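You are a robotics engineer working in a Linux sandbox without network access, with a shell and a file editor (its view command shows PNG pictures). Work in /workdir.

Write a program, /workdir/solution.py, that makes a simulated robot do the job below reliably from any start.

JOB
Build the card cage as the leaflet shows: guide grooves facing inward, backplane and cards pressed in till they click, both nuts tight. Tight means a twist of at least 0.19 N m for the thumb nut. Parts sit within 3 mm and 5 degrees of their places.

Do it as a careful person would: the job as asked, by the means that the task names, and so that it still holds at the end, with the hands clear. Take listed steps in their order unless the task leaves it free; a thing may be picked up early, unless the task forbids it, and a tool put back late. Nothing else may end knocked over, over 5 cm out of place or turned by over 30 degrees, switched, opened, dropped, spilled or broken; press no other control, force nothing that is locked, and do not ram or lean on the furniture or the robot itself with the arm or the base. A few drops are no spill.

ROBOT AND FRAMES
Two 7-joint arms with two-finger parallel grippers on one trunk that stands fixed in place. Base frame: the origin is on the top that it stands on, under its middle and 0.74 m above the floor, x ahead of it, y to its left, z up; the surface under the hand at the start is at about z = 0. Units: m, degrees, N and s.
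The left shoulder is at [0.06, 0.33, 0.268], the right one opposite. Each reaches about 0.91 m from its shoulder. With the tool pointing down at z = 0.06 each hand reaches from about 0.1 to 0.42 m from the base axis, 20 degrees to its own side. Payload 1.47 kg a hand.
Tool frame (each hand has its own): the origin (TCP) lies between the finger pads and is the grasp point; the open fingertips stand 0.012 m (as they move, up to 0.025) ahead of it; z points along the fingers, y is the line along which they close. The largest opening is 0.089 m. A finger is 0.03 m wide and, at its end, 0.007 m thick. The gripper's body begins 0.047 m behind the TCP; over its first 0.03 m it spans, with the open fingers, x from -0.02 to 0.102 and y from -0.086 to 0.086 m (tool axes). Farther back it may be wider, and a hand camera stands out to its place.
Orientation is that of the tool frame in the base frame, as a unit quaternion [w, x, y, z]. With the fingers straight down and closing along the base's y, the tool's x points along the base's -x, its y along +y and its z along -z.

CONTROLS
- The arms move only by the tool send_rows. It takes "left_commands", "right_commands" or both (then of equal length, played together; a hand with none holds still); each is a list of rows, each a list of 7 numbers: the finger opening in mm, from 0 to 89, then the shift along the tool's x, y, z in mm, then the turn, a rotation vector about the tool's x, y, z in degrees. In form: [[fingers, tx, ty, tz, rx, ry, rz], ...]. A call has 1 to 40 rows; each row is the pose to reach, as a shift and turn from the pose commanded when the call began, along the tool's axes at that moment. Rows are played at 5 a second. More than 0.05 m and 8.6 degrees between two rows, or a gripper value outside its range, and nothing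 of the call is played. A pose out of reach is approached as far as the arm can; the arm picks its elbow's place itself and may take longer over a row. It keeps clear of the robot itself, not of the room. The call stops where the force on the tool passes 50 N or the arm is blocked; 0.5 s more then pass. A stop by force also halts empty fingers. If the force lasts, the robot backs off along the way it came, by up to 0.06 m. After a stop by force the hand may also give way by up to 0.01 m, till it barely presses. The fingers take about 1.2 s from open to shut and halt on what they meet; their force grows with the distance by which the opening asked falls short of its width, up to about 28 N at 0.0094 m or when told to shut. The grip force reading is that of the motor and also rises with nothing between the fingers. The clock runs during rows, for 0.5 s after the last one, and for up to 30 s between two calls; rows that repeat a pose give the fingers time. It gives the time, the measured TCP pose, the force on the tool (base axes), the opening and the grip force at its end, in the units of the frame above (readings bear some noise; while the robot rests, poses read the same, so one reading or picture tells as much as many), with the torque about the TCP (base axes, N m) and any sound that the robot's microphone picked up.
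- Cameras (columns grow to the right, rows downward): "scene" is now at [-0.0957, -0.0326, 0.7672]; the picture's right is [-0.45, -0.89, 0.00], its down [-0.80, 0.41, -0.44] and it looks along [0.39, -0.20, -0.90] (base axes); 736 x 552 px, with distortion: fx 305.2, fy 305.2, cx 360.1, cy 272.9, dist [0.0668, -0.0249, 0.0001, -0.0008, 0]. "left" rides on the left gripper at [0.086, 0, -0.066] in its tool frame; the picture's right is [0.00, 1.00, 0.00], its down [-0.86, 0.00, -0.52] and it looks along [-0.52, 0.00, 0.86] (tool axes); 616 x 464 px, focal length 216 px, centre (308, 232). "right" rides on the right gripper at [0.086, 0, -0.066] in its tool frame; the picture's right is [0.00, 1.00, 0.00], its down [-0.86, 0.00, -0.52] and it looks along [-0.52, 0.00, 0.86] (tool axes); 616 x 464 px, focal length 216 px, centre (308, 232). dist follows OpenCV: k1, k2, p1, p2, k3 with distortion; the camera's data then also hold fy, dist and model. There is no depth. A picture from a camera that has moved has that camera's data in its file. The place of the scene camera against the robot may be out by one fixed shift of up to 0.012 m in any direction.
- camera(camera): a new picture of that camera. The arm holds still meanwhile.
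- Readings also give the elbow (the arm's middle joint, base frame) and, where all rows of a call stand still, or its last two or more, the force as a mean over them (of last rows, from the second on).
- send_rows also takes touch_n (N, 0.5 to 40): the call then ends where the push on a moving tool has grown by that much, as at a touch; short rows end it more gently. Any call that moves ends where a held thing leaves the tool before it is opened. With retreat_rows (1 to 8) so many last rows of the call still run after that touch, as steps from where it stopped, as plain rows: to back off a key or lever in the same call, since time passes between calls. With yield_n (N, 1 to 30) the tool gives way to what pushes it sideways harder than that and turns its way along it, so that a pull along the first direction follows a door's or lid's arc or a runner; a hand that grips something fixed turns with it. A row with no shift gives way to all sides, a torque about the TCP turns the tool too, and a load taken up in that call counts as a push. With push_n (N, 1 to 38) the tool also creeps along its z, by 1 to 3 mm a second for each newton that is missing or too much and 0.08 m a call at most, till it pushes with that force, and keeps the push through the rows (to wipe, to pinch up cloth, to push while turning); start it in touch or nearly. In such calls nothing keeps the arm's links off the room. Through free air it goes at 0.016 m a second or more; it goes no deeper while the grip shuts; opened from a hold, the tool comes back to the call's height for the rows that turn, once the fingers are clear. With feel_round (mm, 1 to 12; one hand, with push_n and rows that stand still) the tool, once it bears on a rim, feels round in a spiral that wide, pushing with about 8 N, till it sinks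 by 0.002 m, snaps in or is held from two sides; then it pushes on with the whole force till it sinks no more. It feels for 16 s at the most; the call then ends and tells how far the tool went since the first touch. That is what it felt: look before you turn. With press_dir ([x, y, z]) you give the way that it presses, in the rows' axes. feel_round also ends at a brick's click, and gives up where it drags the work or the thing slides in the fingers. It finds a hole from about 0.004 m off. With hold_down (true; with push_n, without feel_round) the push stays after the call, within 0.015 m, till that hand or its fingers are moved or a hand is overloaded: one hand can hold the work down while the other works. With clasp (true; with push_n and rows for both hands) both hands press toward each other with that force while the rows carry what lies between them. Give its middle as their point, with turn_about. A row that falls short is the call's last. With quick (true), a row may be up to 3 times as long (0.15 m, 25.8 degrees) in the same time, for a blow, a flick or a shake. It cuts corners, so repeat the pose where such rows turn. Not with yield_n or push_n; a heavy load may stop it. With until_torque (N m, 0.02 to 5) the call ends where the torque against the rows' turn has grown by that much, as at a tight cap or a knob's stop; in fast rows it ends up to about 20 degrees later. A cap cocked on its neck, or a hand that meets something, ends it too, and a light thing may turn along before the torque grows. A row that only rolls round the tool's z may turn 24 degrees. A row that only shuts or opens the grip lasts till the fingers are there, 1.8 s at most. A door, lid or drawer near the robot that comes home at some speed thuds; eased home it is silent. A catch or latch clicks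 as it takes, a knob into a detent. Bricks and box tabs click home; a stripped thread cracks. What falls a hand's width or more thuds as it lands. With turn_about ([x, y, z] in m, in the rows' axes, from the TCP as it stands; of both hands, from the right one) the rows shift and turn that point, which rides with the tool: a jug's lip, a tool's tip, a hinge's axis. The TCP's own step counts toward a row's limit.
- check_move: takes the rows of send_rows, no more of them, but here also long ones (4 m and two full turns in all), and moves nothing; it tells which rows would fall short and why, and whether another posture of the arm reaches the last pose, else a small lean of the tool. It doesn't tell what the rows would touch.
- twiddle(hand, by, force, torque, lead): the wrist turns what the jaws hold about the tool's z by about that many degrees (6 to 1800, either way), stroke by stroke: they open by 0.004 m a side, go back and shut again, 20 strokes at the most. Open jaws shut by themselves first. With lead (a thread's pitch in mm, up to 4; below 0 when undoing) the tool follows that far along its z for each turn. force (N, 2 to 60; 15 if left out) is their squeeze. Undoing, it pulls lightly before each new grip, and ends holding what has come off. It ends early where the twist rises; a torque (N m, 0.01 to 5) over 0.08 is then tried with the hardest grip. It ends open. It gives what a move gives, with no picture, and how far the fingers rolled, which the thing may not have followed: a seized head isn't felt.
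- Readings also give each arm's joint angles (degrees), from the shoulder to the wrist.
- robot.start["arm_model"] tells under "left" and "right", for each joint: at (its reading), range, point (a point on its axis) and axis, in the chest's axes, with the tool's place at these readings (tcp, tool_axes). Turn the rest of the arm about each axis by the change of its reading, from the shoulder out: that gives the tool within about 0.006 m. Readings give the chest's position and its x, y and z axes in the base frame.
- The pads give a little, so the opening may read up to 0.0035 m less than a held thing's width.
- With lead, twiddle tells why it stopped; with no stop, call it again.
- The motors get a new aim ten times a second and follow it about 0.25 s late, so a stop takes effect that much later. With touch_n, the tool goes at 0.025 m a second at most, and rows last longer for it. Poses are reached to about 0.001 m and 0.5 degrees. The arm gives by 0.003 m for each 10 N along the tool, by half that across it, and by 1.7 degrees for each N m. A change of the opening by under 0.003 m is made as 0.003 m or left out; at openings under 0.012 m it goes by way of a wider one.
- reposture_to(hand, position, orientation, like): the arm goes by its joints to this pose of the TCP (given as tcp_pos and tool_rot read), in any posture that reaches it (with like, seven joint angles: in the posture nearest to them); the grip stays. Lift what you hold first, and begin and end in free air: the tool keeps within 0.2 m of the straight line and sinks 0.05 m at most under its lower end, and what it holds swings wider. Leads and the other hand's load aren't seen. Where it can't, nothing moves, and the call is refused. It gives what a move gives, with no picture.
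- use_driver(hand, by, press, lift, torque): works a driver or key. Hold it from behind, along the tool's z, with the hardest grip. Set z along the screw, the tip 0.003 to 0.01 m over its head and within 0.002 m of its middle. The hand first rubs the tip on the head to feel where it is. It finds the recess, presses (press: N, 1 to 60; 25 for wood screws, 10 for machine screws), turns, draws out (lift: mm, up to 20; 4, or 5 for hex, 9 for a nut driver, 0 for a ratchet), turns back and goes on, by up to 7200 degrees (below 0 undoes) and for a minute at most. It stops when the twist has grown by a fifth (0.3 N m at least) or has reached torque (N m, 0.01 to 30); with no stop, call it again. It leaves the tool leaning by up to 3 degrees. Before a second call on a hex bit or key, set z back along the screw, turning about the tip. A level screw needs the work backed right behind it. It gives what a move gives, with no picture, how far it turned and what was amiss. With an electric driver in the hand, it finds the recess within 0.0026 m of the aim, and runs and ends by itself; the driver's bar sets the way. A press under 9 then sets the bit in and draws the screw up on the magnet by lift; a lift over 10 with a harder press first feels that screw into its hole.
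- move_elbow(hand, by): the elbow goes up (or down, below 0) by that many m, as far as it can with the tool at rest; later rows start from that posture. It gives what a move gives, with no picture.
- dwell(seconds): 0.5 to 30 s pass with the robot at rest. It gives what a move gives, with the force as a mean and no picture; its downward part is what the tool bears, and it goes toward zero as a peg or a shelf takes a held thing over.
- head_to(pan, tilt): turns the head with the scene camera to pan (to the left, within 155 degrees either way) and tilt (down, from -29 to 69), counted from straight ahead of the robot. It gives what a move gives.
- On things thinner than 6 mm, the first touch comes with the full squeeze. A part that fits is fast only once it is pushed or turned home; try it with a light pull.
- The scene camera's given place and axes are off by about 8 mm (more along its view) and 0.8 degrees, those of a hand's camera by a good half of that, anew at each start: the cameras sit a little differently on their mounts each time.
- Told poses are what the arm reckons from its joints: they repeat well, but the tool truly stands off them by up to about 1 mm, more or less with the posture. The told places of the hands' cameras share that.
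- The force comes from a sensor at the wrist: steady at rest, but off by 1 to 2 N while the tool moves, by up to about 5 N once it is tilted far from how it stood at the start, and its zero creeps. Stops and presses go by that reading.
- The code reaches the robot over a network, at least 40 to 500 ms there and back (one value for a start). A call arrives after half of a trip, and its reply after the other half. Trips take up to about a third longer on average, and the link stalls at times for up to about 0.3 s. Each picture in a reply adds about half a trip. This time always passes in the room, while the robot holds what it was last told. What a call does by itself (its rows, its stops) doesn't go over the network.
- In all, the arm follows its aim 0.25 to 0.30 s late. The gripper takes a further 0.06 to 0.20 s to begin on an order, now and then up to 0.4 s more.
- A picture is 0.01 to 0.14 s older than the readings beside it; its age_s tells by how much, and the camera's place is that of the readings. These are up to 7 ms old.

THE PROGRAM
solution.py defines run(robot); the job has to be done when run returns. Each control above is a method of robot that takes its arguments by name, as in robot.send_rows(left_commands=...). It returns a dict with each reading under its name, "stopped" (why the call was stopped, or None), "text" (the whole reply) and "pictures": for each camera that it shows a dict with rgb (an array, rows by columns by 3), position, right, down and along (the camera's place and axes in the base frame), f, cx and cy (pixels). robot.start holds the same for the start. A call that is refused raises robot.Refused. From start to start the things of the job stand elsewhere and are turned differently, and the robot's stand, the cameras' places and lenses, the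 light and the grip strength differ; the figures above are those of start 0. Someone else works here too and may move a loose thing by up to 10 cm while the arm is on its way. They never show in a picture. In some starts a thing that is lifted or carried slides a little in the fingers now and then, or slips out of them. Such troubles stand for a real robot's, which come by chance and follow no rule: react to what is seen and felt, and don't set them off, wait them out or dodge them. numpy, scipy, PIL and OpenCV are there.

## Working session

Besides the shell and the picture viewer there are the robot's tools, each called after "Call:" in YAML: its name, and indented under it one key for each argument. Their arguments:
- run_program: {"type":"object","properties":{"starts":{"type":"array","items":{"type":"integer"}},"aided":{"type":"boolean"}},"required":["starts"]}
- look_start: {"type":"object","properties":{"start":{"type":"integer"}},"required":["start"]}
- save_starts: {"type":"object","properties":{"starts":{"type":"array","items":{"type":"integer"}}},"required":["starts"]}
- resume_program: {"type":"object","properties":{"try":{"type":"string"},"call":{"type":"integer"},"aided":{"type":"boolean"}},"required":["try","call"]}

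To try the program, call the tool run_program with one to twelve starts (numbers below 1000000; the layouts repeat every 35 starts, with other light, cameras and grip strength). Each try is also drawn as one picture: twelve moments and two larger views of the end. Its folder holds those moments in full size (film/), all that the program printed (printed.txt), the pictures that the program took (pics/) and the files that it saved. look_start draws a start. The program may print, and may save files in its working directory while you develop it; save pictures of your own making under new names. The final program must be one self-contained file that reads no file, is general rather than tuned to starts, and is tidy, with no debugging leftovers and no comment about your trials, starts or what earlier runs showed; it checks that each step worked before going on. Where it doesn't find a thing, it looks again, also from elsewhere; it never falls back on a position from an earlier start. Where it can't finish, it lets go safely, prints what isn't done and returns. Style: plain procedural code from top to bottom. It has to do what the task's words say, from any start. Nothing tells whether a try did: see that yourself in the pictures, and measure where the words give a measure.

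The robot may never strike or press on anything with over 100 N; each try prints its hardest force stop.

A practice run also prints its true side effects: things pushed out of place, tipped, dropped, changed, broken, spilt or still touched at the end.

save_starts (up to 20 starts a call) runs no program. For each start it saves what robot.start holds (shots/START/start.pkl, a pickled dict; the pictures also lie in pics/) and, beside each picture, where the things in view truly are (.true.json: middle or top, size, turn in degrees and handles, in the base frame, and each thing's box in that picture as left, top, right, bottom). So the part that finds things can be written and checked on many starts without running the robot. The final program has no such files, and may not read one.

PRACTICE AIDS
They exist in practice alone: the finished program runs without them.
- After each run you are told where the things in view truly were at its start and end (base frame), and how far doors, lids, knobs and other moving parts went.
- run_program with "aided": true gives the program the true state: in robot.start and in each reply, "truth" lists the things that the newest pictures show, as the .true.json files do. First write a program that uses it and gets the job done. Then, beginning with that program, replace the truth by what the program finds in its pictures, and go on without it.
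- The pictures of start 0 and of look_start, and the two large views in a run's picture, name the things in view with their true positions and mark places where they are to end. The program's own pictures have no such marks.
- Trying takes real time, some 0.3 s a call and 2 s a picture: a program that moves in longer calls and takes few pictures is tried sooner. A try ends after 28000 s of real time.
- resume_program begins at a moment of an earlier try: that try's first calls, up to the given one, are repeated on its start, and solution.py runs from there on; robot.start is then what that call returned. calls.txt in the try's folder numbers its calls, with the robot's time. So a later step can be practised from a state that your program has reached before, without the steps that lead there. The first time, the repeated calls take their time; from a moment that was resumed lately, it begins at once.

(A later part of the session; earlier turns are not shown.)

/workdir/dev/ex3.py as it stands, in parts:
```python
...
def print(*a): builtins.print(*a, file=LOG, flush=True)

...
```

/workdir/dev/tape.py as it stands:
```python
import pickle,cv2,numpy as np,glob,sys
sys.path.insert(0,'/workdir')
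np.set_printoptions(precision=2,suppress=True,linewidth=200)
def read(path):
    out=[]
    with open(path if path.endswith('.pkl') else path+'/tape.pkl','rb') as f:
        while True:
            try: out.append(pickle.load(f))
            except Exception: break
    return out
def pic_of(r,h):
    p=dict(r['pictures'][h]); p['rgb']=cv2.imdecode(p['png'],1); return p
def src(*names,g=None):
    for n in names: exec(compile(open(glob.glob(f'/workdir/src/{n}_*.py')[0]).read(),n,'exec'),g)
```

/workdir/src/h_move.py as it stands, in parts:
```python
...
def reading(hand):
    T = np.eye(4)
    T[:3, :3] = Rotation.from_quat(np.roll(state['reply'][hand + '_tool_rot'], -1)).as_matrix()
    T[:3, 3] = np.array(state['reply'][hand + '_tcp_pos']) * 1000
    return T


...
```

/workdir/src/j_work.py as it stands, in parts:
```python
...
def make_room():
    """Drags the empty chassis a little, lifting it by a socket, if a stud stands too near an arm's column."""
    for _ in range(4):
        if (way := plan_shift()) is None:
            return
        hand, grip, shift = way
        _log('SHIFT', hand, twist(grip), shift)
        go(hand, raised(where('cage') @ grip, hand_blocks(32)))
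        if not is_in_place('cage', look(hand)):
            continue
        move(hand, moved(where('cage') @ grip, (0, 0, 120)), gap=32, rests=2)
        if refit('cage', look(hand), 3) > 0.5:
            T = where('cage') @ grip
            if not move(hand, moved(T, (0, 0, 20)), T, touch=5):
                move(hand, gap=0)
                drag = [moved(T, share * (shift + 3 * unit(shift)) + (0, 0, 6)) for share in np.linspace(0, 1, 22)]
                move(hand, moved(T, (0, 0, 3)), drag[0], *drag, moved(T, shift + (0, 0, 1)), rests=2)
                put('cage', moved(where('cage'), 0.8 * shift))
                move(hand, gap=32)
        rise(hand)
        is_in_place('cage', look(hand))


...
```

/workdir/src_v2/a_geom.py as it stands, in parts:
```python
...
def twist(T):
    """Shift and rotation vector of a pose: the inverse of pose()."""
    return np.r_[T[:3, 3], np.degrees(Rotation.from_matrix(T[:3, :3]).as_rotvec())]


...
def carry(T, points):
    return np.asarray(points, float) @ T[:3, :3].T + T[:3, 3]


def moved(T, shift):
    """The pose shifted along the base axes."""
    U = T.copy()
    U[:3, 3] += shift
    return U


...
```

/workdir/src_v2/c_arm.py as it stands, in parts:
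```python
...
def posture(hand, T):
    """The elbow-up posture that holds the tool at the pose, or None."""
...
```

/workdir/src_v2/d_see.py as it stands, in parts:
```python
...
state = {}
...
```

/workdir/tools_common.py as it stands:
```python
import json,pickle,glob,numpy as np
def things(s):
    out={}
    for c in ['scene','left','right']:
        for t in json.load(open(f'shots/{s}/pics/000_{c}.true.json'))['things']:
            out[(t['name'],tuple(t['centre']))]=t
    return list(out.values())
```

```bash
cd /workdir && for s in 14 19 26; do grep -A60 -m1 SHIFT runs/020_start$s/log.txt | grep "SHIFT\|refit cage\|g=17\|cpu\|cand" | cut -c1-150; done
```

```text
SHIFT left [ 20.    52.    41.96   0.   180.     0.  ] [23.33 23.33  0.  ]
   refit cage 0.89 [ 0.5  -0.62  1.43 -0.1   0.19 -0.  ] TRUE-EST [-0.9 -0.1 -0.6] yaw -0.1 tilt 0
   refit cage 0.87 [-0.94  0.47 -0.57  0.    0.    0.08] TRUE-EST [ 0.  -0.6  0. ] yaw -0.2 tilt 0
  [40] 88s send l  p=[302.1 388.4  41.7] F=[-0.8, 0.6, 0.6] M=[-0.04, -0.11, -0.08] g=17.7  
  [41] 94s send l  p=[319.1 409.4  42.3] F=[-12.6, -5.0, 7.1] M=[0.05, 0.41, -0.18] g=17.7  
   refit cage 0.86 [-4.28  1.91 -0.08 -0.   -0.   -0.48] TRUE-EST [ 0.5 -0.3  0.1] yaw 0.3 tilt 0
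SHIFT left [ -20.     52.     41.96 -180.      0.      0.  ] [8.69 2.33 0.  ]
   refit cage 0.86 [-0.11  0.18  0.06  0.    0.   -0.1 ] TRUE-EST [ 0.6 -0.5  0. ] yaw 0.4 tilt 0
   refit cage 0.87 [-0.15 -0.18 -0.3  -0.   -0.   -0.01] TRUE-EST [ 0.8 -0.3  0.3] yaw 0.4 tilt 0
  [50] 112s send l  p=[277.3 411.8  41.4] F=[-0.5, 2.3, 0.2] M=[0.16, 0.04, 0.14] g=17.7  
   refit cage 0.88 [-0.68 -0.56  0.23 -0.    0.   -1.23] TRUE-EST [0.5 0.3 0.1] yaw -0.3 tilt 0
cpu 19.967428005
SHIFT left [ 20.    52.    41.96   0.   180.     0.  ] [27.58 27.58  0.  ]
   refit cage 0.87 [-0.93  0.35 -1.21  0.06 -0.02  0.12] TRUE-EST [ 0.7 -0.2  0.1] yaw -0.4 tilt 0
   refit cage 0.85 [ 0.07 -0.21  0.23 -0.   -0.   -0.02] TRUE-EST [ 0.6  0.  -0.2] yaw -0.4 tilt 0
  [40] 93s send l  p=[ 272.8 -212.2   41.8] F=[0.3, -0.1, 0.6] M=[0.02, 0.12, -0.03] g=17.7  
   refit cage 0.86 [-3.34  5.55  0.1  -0.    0.   -1.95] TRUE-EST [ 0.8  0.1 -0.3] yaw -0.4 tilt 0
SHIFT left [ -20.     52.     41.96 -180.      0.      0.  ] [ 6.   10.39  0.  ]
   refit cage 0.86 [ 0.29 -0.23 -0.17  0.   -0.   -0.18] TRUE-EST [ 0.5  0.3 -0.1] yaw -0.2 tilt 0
   refit cage 0.86 [-0.21 -0.14  0.23 -0.    0.    0.06] TRUE-EST [ 0.7  0.5 -0.3] yaw -0.3 tilt 0
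  [50] 118s send l  p=[ 254.6 -200.3   42.3] F=[0.0, 1.0, 0.6] M=[0.08, 0.03, 0.09] g=17.7  
   refit cage 0.86 [-3.55  1.56 -0.29  0.   -0.   -2.21] TRUE-EST [-0.4  0.3 -0.1] yaw -0.1 tilt 0
cpu 20.935090565
SHIFT left [ 20.    52.    41.96   0.   180.     0.  ] [20.78 12.    0.  ]
   refit cage 0.85 [-0.47  0.26 -2.02  0.31 -0.04  0.23] TRUE-EST [ 0.8  0.9 -0. ] yaw -0.2 tilt 0
   refit cage 0.79 [-0.17  0.03  0.17 -0.   -0.   -0.04] TRUE-EST [ 1.   0.9 -0.2] yaw -0.1 tilt 0
  [56] 132s send l  p=[ 246.2 -176.3   41.6] F=[-1.7, 1.7, 1.0] M=[0.05, 0.01, 0.03] g=17.7  
   refit cage 0.81 [-2.52  3.36 -0.17 -0.    0.   -3.25] TRUE-EST [ 0.   0.7 -0. ] yaw 0.1 tilt 0
SHIFT left [ 20.    52.    41.96   0.   180.     0.  ] [11.59  3.11  0.  ]
   refit cage 0.85 [-0.08 -0.04  0.1   0.   -0.    0.01] TRUE-EST [ 0.1  0.7 -0.1] yaw 0.1 tilt 0
   refit cage 0.82 [ 0.2   0.16 -0.01 -0.   -0.   -0.04] TRUE-EST [-0.1  0.6 -0.1] yaw 0.2 tilt 0
  [66] 154s send l  p=[ 261.9 -164.8   42. ] F=[-1.1, 1.4, 0.8] M=[0.0, 0.08, -0.07] g=17.7  
   refit cage 0.83 [-4.22  3.85  0.12 -0.    0.   -1.62] TRUE-EST [ 0.9  0.9 -0.2] yaw -0.2 tilt 0
SHIFT left [ 20.    52.    41.96   0.   180.     0.  ] [6.36 6.36 0.  ]
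   refit cage 0.84 [ 0.17  0.08  0.01  0.   -0.    0.04] TRUE-EST [ 0.7  0.9 -0.2] yaw -0.3 tilt 0
   refit cage 0.82 [ 0.08  0.11 -0.06 -0.   -0.   -0.03] TRUE-EST [ 0.6  0.8 -0.2] yaw -0.2 tilt 0
  [76] 177s send l  p=[ 266.9 -162.1   42.4] F=[-0.4, 0.5, 0.7] M=[0.0, 0.07, -0.08] g=17.7  
   refit cage 0.83 [-2.    3.12  0.13 -0.    0.   -1.42] TRUE-EST [ 0.4  1.2 -0.3] yaw 0.2 tilt 0
cpu 22.882372455
```

```bash
cd /workdir && sed -i 's/(shift + 3 \* unit(shift))/(shift + 6 * unit(shift))/; s/moved(T, shift + (0, 0, 1)), rests=2)/moved(T, shift + 3 * unit(shift) + (0, 0, 1)), rests=2)/; s/0.8 \* shift))/0.9 * shift))/' src/j_work.py; grep "PLAN backplane" runs/017_start15/log.txt; grep -A70 "==== bar" runs/017_start17/log.txt | grep "PLAN\|repo\|way round" | cut -c1-110; python3 - <<'EOF'
import sys; sys.path.insert(0,'/workdir/dev')
from vt import *
for s,ks in ((15,(45,46,48)),(17,(322,))):
  k=0
  for n,a,r in read(f'runs/017_start{s}'):
    if isinstance(r,str): continue
    if k in ks and 'left_tcp_pos' in r:
        q=np.array(r['left_joint angles']); state['reply']=r; T=reading('left'); print(s,k,q,r['left_elbow'],twist(T).round(0),'z axis',T[:3,2].round(2),'x',T[:3,0].round(2),'mine',posture('left',T).round(0), 'wrist',carry(T,(0,0,-200)).round(0))
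        if k==48: print(posture('left',moved(T,(0,0,-15))).round(0))
    k+=1
EOF
```

```text
PLAN backplane left 40 [ -20.     -8.87   32.12 -116.4   116.4    20.53] (142.5, 67.4) (236.9, -44.1) 
PLAN backplane left 50 [ -20.     -7.37   30.71 -122.05  122.05   10.68] (142.6, 66.8) (237.2, -44.2) 
PLAN backplane left 14 [ -20.     -6.     28.49 -127.28  127.28    0.  ] (213.8, 57.1) (237.2, -44.2) 
PLAN bar left 35 [  -0.     -2.9    32.08 -116.4   116.4    20.53] (165.7, -108.2) (237.6, -24.8) 
  [309] 456s repo l  p=[  9.5 170.6 178.9] F=[0.6, 0.4, 0.2] M=[-0.06, 0.09, 0.02] g=26.0  
PLAN bar left 28 [   0.      1.38   30.68  122.05 -122.05   10.68] (181.4, -101.5) (237.6, -24.8) 
   way round 1 20
  [311] 462s repo l  p=[ 24.8 150.9 176.8] F=[0.4, 0.1, -0.1] M=[-0.03, 0.09, -0.02] g=26.0  
PLAN bar left 35 [  -0.     -2.9    32.08 -116.4   116.4    20.53] (165.4, -107.6) (237.6, -24.8) 
   way round 1 20
  [313] 468s repo l  p=[ 11.3 170.  178.4] F=[0.3, 0.5, 0.4] M=[-0.1, 0.04, 0.0] g=26.0  
PLAN bar left 28 [   0.      1.38   30.68  122.05 -122.05   10.68] (183.5, -100.9) (237.6, -24.8) 
   way round 1 20
  [315] 474s repo l  p=[ 26.  148.6 177. ] F=[0.4, 0.2, 0.1] M=[-0.03, 0.08, -0.01] g=26.0  
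  [322] reposture_to REFUSED it found no way there; nothing moved
TROUBLE bar reposture_to was refused: it found no way there; nothing moved
  [323] reposture_to REFUSED it found no way there; nothing moved
TROUBLE bar reposture_to was refused: it found no way there; nothing moved
PLAN bar left 35 [  -0.     -2.9    32.08 -116.4   116.4    20.53] (166.2, -107.4) (237.6, -24.8) 
   way round 1 3
  [332] 500s repo l  p=[ 12.6 169.1 178.5] F=[0.6, 0.2, 0.1] M=[-0.03, 0.08, 0.01] g=30.4  
PLAN bar left 27 [  -0.     -1.38   30.68 -122.05 -122.05  -10.68] (191.3, -98.6) (237.6, -24.8) 
   way round 1 22
  [334] 506s repo l  p=[ 32.1 139.6 176.7] F=[0.3, 0.5, 0.1] M=[-0.08, 0.05, -0.01] g=30.4  
PLAN bar left 35 [  0.     2.9   32.08 116.4  116.4  -20.53] (165.6, -107.7) (237.6, -24.8) 
   way round 1 22
  [336] 512s repo l  p=[ 11.9 170.1 178.2] F=[0.6, 0.3, 0.4] M=[-0.06, 0.07, 0.0] g=30.4  
PLAN bar left 28 [  -0.     -1.38   30.68 -122.05 -122.05  -10.68] (182.4, -101.3) (237.6, -24.8) 
   way round 1 19
  [338] 517s repo l  p=[ 24.7 149.7 176.9] F=[0.5, 0.1, 0.2] M=[-0.04, 0.09, -0.03] g=30.4  
15 45 [ 25.1 -56.1  -0.5 169.9  20.8  59.8 103.4] [-0.1329, 0.421, 0.475] [250. 173. 182. 118. 115. -21.] z axis [-0.01 -0.34 -0.94] x [ 0.03  0.94 -0.34] mine [ 24. -56.  -0. 170.  21.  60. 103.] wrist [252. 242. 370.]
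15 46 [  9.3 -36.3  27.6 177.   57.4  40.   75.1] [-0.0779, 0.328, 0.5321] [251. 173.  71. 118. 115. -21.] z axis [-0.01 -0.34 -0.94] x [ 0.03  0.94 -0.34] mine [ 32. -34.  -0. 179.  37.  30.  88.] wrist [253. 241. 258.]
15 48 [ 12.  -32.1  26.3 177.1  59.5  35.4  73.3] [-0.0579, 0.3311, 0.541] [250. 172.  60. 118. 115. -21.] z axis [-0.01 -0.34 -0.94] x [ 0.03  0.94 -0.34] mine [ 33. -31.  -0. 179.  41.  26.  85.] wrist [252. 241. 248.]
[ 36. -25.  -0. 179.  50.  22.  78.]
17 322 [147.4 -78.4 -39.9 165.1 -29.1  91.3 -97.1] [0.3131, 0.4519, 0.3661] [  11.  171.  182.  -79. -152.   -7.] z axis [-0.1   0.14 -0.99] x [-0.56  0.81  0.17] mine [  98.  -61.    0.  167.    7.   81. -139.] wrist [ 30. 142. 379.]
```

```bash
cd /workdir && ls && wc -l src/*.py && cat build.py
```

```text
__pycache__
build.py
dev
mk.sh
pics
runs
shots
solution.py
src
src_v0
src_v1
src_v2
start0
tools_common.py
   56 src/a_geom.py
  180 src/b_shape.py
   78 src/c_arm.py
  194 src/d_see.py
  101 src/e_find.py
   47 src/f_world.py
  178 src/g_plan.py
  152 src/h_move.py
  157 src/i_know.py
  302 src/j_work.py
 1445 total
"""build.py final | dev [run_folder call]"""
import sys,glob,re,py_compile
text=''.join(open(f).read() for f in sorted(glob.glob('/workdir/src/[a-z]_*.py')))
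if sys.argv[1]=='final':
    text=''.join(l for l in text.splitlines(True) if not re.match(r'\s*_(log|snap)\(',l))
else:
    text+=f"\n_RESUME = {(sys.argv[2], int(sys.argv[3])) if len(sys.argv)>2 else None}\n"+open('/workdir/dev/tap.py').read()
open('/workdir/solution.py','w').write(text); py_compile.compile('/workdir/solution.py',doraise=True)
```

```bash
cd /workdir && cat src/a_geom.py src/b_shape.py src/c_arm.py
```

```text
import cv2
import numpy as np
from scipy.optimize import linear_sum_assignment
from scipy.spatial.transform import Rotation

HANDS = ('left', 'right')


# ---------------------------------------------------------------- frames (mm, degrees, 4 x 4 poses)

def pose(x=0.0, y=0.0, z=0.0, rx=0.0, ry=0.0, rz=0.0):
    """The pose with this shift and this rotation vector."""
    T = np.eye(4)
    T[:3, :3] = cv2.Rodrigues(np.radians([rx, ry, rz], dtype=float))[0]
    T[:3, 3] = x, y, z
    return T


def twist(T):
    """Shift and rotation vector of a pose: the inverse of pose()."""
    return np.r_[T[:3, 3], np.degrees(Rotation.from_matrix(T[:3, :3]).as_rotvec())]


def inv(T):
    U = np.eye(4)
    U[:3, :3] = T[:3, :3].T
    U[:3, 3] = -T[:3, :3].T @ T[:3, 3]
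    return U


def carry(T, points):
    return np.asarray(points, float) @ T[:3, :3].T + T[:3, 3]


def moved(T, shift):
    """The pose shifted along the base axes."""
    U = T.copy()
    U[:3, 3] += shift
    return U


def wrap(angle):
    return (angle + 180.0) % 360.0 - 180.0


def yaw_of(T):
    return np.degrees(np.arctan2(T[1, 0] - T[0, 1], T[0, 0] + T[1, 1]))


def unit(v):
    return v / (np.linalg.norm(v, axis=-1, keepdims=True) + 1e-12)


def downward(x, y, z, heading, lean=0.0):
    """Tool pointing down, its camera looking toward the heading; lean swings the fingers toward it."""
    return pose(x, y, z, rz=heading) @ pose(ry=180.0 - lean)


# ---------------------------------------------------------------- shapes
# A shape has edges, which are fitted to pictures; boxes, which hide edges and must not be run into; and spots
# of colour, by which it is found. An edge is (start, end, normal of its face, shade, radius): shade +1 or -1
# tells that its face is the brighter or the darker side; with a radius it is a flank of a rod about that line.

def polygon(corners, shade=0):
    corners = np.array(corners, float)
    normal = unit(np.cross(corners, np.roll(corners, -1, 0)).sum(0))
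    return [(a, b, normal, shade, 0.0) for a, b in zip(corners, np.roll(corners, -1, 0))]


def patch(axis, side, level, u0, u1, v0, v1, shade=0):
    """A rectangle square to an axis and facing to one side of it."""
    corners = [np.roll([level, u, v], axis) for u, v in ((u0, v0), (u1, v0), (u1, v1), (u0, v1))]
    return polygon(corners[::side], shade)


def lid(x, y, z, width, depth, shade=0):
    return patch(2, 1, z, x - width / 2, x + width / 2, y - depth / 2, y + depth / 2, shade)


def disc(x, y, z, radius, shade=0):
    angles = np.linspace(0, 2 * np.pi, 17)[:-1]
    return polygon([(x + 1.02 * radius * np.cos(a), y + 1.02 * radius * np.sin(a), z) for a in angles], shade)


def rod(x, y, z0, z1, radius, shade=0):
    return [(np.array([x, y, z0]), np.array([x, y, z1]), np.zeros(3), shade * s, radius * s) for s in (1, -1)]


def box(x, y, z0, z1, width, depth):
    return np.array([[x - width / 2, y - depth / 2, z0], [x + width / 2, y + depth / 2, z1]])


def outline(block, shade=0):
    """The edges of a box, each to be used only where it stands against the background."""
    edges = []
    for axis in range(3):
        u, v = (axis + 1) % 3, (axis + 2) % 3
        for side, level in ((-1, block[0, axis]), (1, block[1, axis])):
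            edges += [edge[:4] + (np.nan,) for edge in patch(axis, side, level, *block[:, u], *block[:, v], shade)]
    return edges


def spots(colour, z, xs, ys):
    return colour, z, np.array([(x, y) for x in xs for y in ys], float)


def surround(width, depth):
    """Spots of bare mat round a footprint."""
    xs, ys = np.linspace(-width / 2, width / 2, 9), np.linspace(-depth / 2, depth / 2, 5)
    return 'mat', 3, np.array([(x, y) for x in xs for y in ys if x in xs[[0, -1]] or y in ys[[0, -1]]])


def shape(edges, boxes, colours=(), step=2.5):
    rows = []
    for a, b, normal, shade, radius in edges:
        count = max(1, int(np.linalg.norm(b - a) / step + 0.37))
        rows += [np.r_[a + (b - a) * (k + 0.5) / count, unit(b - a), normal, shade, radius] for k in range(count)]
    return {'edges': np.array(rows).reshape(-1, 11), 'boxes': np.array(boxes, float), 'colours': colours}


# ---------------------------------------------------------------- the things of the kit
# Each has its origin under its middle. The front of the cage, with the colour marks, is toward -y.

COLOURS = ('red', 'green', 'blue', 'yellow')
SLOTS = (-60, -20, 20, 60)
RACK_SLOTS = (-66, -22, 22, 66)
CONNECTORS = ((-16, 38), (-6, 34), (9, 36), (19, 30))
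STUDS = ((-104, 30), (104, 30))


def cage_shape():
    floor = box(0, 0, 0, 6.4, 230, 135.2)
    edges, boxes = [edge for edge in lid(0, 0, 6.4, 224, 135.2) if edge[0][1] == edge[1][1]], [floor]
    for x, y in ((0, 0), (84, 20), (-84, 20), (40, 28), (40, -28), (-40, 28), (-40, -28)):
        edges += disc(x, y, 14, 4, 1)
    for x in SLOTS:
        for y in (-52, 52):
            edges += lid(x, y, 28.5, 20, 18, 1) + lid(x, y, 27, 15, 13, -1)
            boxes.append(box(x, y, 6.4, 26.5, 20, 18))
    for x, y in STUDS:
        side = np.sign(x)
        wall, post = box(113.6 * side, 0, 0, 82.5, 2.8, 135.2), box(x, y, 6.4, 101.3, 14, 14)
        edges += outline(wall) + lid(x, y, 101.3, 14, 14) + rod(x, y, 105, 125, 3, 1) + disc(x, y, 128, 2.4, 1)
        for vent in range(-50, 11, 10):
            edges += patch(0, -side, 112.2 * side, vent - 2, vent + 2, 29.5, 69, -1)
            edges += patch(0, side, 115 * side, vent - 2, vent + 2, 29.5, 69, -1)
        boxes += [wall, post, box(x, y, 101.3, 127, 4, 4)]
    return shape(edges, boxes, [spots('steel', 3, range(-70, 71, 20), (-16, 16)), spots('black', 26, SLOTS, (-52, 52)),
                                spots('steel', 26, (-40, 0, 40), (-50, 50)), surround(270, 190)])


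def board_shape():
    plate = box(0, 0, 0, 2, 184, 78)
    edges, boxes = outline(plate, -1) + disc(84, -20, 2, 3.2) + disc(-84, -20, 2, 3.2), [plate]
    for x, (y, length) in zip(SLOTS, CONNECTORS):
        boxes.append(box(x, y, 2, 15.3, 12, length))
        edges += outline(boxes[-1], 1) + lid(x, y, 13.8, 2.4, length - 5.4, -1) + lid(x + 12, -34, 2.4, 7.3, 7.3, 1)
    light = np.array([(x + dx, y + dy) for x, (y, _) in zip(SLOTS, CONNECTORS) for dx in (-3, 3) for dy in (-10, 0, 10)])
    return shape(edges, boxes, [spots('black', 3, (-84, -40, 0, 40, 84), (-22, 0, 22)), ('white', 13, light),
                                surround(210, 104)])


def holder_shape():
    plate = box(0, 0, 0, 4, 190, 80)
    boxes = [plate] + [box(x, y, 4, 15.5, 20, 18) for x in SLOTS for y in (-26, 26)]
    return shape(outline(plate, -1) + disc(89, 0, 4.5, 2.8, 1) + disc(-89, 0, 4.5, 2.8, 1), boxes,
                 [spots('black', 3, range(-80, 81, 20), (-30, 0, 30)), spots('white', 88, SLOTS, (-26, 26)),
                  surround(220, 110)])


def guide_shape():
    body = box(0, 0, 0, 88, 14, 12)
    top = [(x, y, 88) for x, y in ((-7, -6), (-3.9, -6), (-3.9, -1), (3.9, -1), (3.9, -6), (7, -6), (7, 6), (-7, 6))]
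    flanks = [edge for edge in outline(body, 1) if min(edge[0][2], edge[1][2]) < 88]
    return shape(flanks + polygon(top), [body], step=2.0)


def rack_shape():
    plate = box(0, 0, 0, 4, 203, 117)
    boxes = [plate] + [box(x, 0, 4, 28, 9, 107) for x in RACK_SLOTS]
    return shape(outline(plate, -1) + disc(96, 0, 4.5, 2.8, 1) + disc(-96, 0, 4.5, 2.8, 1), boxes,
                 [spots('vivid', 99, RACK_SLOTS, (-10, 0, 10)), spots('vivid', 88, RACK_SLOTS, (-40,)),
                  spots('steel', 88, RACK_SLOTS, (34, 42)), surround(240, 150)])


def card_shape():
    boxes = [box(0, 0, 9, 78.5, 1.6, 100), box(0, 0, 78.5, 81.4, 19.5, 107), box(0, 0, 81.4, 97, 12.4, 33.5)]
    return shape(outline(boxes[0]) + outline(boxes[1]) + outline(boxes[2]) + lid(0, -40, 81.4, 14, 16), boxes, step=2.0)


def bar_shape():
    body = box(0, 0, 0, 12, 16, 228)
    return shape(outline(body, -1) + disc(0, 104, 12, 3.7) + disc(0, -104, 12, 3.7), [body],
                 [spots('black', 13, (0,), range(-90, 91, 10)), spots('mat', 3, (-26, 26), range(-100, 101, 20)),
                  spots('black', 13, (-4, 0, 4), (-110, -96, 96, 110)), spots('mat', 13, (-8, 0, 8), (-128, 128))])


def nut_shape():
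    return shape(disc(0, 0, 14, 12.5) + disc(0, 0, 14, 3.25, -1) + rod(0, 0, 1, 13, 12.5), [box(0, 0, 0, 13.8, 17, 17)],
                 [spots('yellow', 13, (-5, 5), (-5, 5)), surround(50, 50)], step=1.5)


def easel_shape():
    """The foot of the leaflet, from the middle of its front edge."""
    foot = box(0, 94, 0, 5, 420, 188)
    ends = [spots(colour, 3, [side * x], (6, 12)) for side in (1, -1) for colour, x in (('white', 200), ('mat', 226))]
    return shape(outline(foot), [foot],
                 [spots('white', 3, range(-190, 191, 20), (12,)), spots('mat', 3, range(-190, 191, 20), (-14,))] + ends)


def sheet_shape():
    sheet = box(0, 150, -3, 0, 420, 300)
    return shape(outline(sheet), [sheet], step=5.0)


def round_boxes(z0, z1, radius):
    return [box(0, 0, z0, z1, a * radius, b * radius) for a, b in ((2, 0.7), (1.55, 1.55), (0.7, 2))]


def fingers_shape(gap):
    """The finger pads as they show in a picture, in the tool frame."""
    tip = fingertip(gap) - 0.9
    pads = [box(0, side * (gap / 2 + 3.5), tip - 35, tip, 29.4, 6.6) for side in (1, -1)]
    edges = [(a, b, *rest) for pad in pads for a, b, *rest in outline(pad, -1)
             if min(a[2], b[2]) == tip or (a[2] != b[2] and a[0] < 0)]
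    return shape(edges, pads, step=1.0)


def gripper_boxes(gap):
    """Camera, body, upper links, and for each finger its pad, knuckle and lower link, in the tool frame."""
    tip, half = fingertip(gap), gap / 2
    boxes = [box(70, 0, -100, -47, 64, 44), box(0, 0, -150, -47, 76, 104), box(0, 0, -77, -40, 36, 104 + 0.76 * gap)]
    for side in (1, -1):
        boxes += [box(0, side * (half + 3.5), tip - 37, tip, 30, 7), box(0, side * (half + 10), tip - 55, tip - 30, 32, 20),
                  box(0, side * (half + 19), tip - 72, tip - 50, 32, 30)]
    return np.array(boxes)


# ---------------------------------------------------------------- the arms

SHOULDER = {'left': np.array([60.0, 330.0, 268.0]), 'right': np.array([60.0, -330.0, 268.0])}
MIRROR = {'left': np.array([-1, 1, -1, 1, -1, 1, -1]), 'right': np.ones(7)}
UPPER_ARM, FOREARM, WRIST = np.array([52.5, 0, 293]), np.array([-77.5, 0, 342.5]), np.array([-76, 0, 246.8])
JOINT_RANGE = np.array([[-150, -108, -100, 34, -85, -60, -166], [150, 115, 100, 179.8, 85, 150, 166]])


def turns(axis, angles):
    """Rotation matrices about the y (1) or z (2) axis; the angles are in radians."""
    R = np.zeros(np.shape(angles) + (3, 3))
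    u, v = (axis + 1) % 3, (axis + 2) % 3
    R[..., axis, axis] = 1
    R[..., u, u] = R[..., v, v] = np.cos(angles)
    R[..., v, u] = np.sin(angles)
    R[..., u, v] = -np.sin(angles)
    return R


def tool_at(hand, joints):
    q = np.radians(joints * MIRROR[hand])
    upper = turns(2, q[0]) @ turns(1, q[1]) @ turns(2, q[2])
    fore = upper @ turns(1, q[3])
    wrist = fore @ turns(2, q[4]) @ turns(1, q[5])
    T = np.eye(4)
    T[:3, :3] = wrist @ turns(2, q[6] + np.pi)
    T[:3, 3] = SHOULDER[hand] + upper @ UPPER_ARM + fore @ FOREARM + wrist @ WRIST
    return T


def postures(hand, T, rolls):
    """The joint angles that give the pose for each angle of the last joint, and how awkward each is."""
    wrist = T[:3, :3] @ turns(2, -np.radians(rolls) - np.pi)
    span = T[:3, 3] - wrist @ WRIST - SHOULDER[hand]
    a, b = np.linalg.norm(UPPER_ARM), np.linalg.norm(FOREARM)
    with np.errstate(invalid='ignore', divide='ignore'):
        q4 = np.arccos(((span ** 2).sum(1) - a * a - b * b) / (2 * a * b))
        q4 += np.arcsin(UPPER_ARM[0] / a) - np.arcsin(FOREARM[0] / b)
        bent = turns(1, -q4) @ UPPER_ARM + FOREARM
        seen = np.einsum('nij,ni->nj', wrist, span)
        q5 = np.arcsin(-seen[:, 1] / bent[:, 0])
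    q6 = np.arctan2(bent[:, 0] * np.cos(q5), bent[:, 2]) - np.arctan2(seen[:, 0], seen[:, 2])
    upper = wrist @ turns(1, -q6) @ turns(2, -q5) @ turns(1, -q4)
    side = np.where(upper[:, 2, 0] > 0, -1, 1)
    q1 = np.arctan2(side * upper[:, 1, 2], side * upper[:, 0, 2])
    q2 = side * np.arccos(np.clip(upper[:, 2, 2], -1, 1))
    q3 = np.arctan2(side * upper[:, 2, 1], -side * upper[:, 2, 0])
    q = np.c_[wrap(np.degrees(np.c_[q1, q2, q3, q4, q5, q6])), rolls]
    fine = ((q >= JOINT_RANGE[0]) & (q <= JOINT_RANGE[1])).all(1)
    return q * MIRROR[hand], np.where(fine, abs(q[:, 2]) + 0.5 * abs(q[:, 4]), np.inf)


def posture(hand, T):
    """The elbow-up posture that holds the tool at the pose, or None."""
    rolls = np.arange(JOINT_RANGE[0, 6], JOINT_RANGE[1, 6] + 1, 2.0)
    q, awkward = postures(hand, T, rolls)
    if np.isfinite(awkward.min()):
        q, awkward = postures(hand, T, rolls[awkward.argmin()] + np.linspace(-2, 2, 81))
    return q[awkward.argmin()] if awkward.min() < 100 else None


def bearing(hand, T):
    """Distance and direction of a pose from the arm's own column."""
    x, y = T[:2, 3] - SHOULDER[hand][:2]
    return np.hypot(x, y), np.degrees(np.arctan2(y, x))


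def upright(hand, distance, direction, height, roll=0.0):
    """Tool down at that distance and direction from the column; with no roll the camera looks at the column."""
    x, y = SHOULDER[hand][:2] + distance * np.array([np.cos(np.radians(direction)), np.sin(np.radians(direction))])
    return downward(x, y, height, direction + 180 + roll)


def fingertip(gap):
    """How far the fingertips stand ahead of the tool's origin."""
    return np.sqrt(55.0 ** 2 - (gap / 2 - 8.95) ** 2) - 30.04
```

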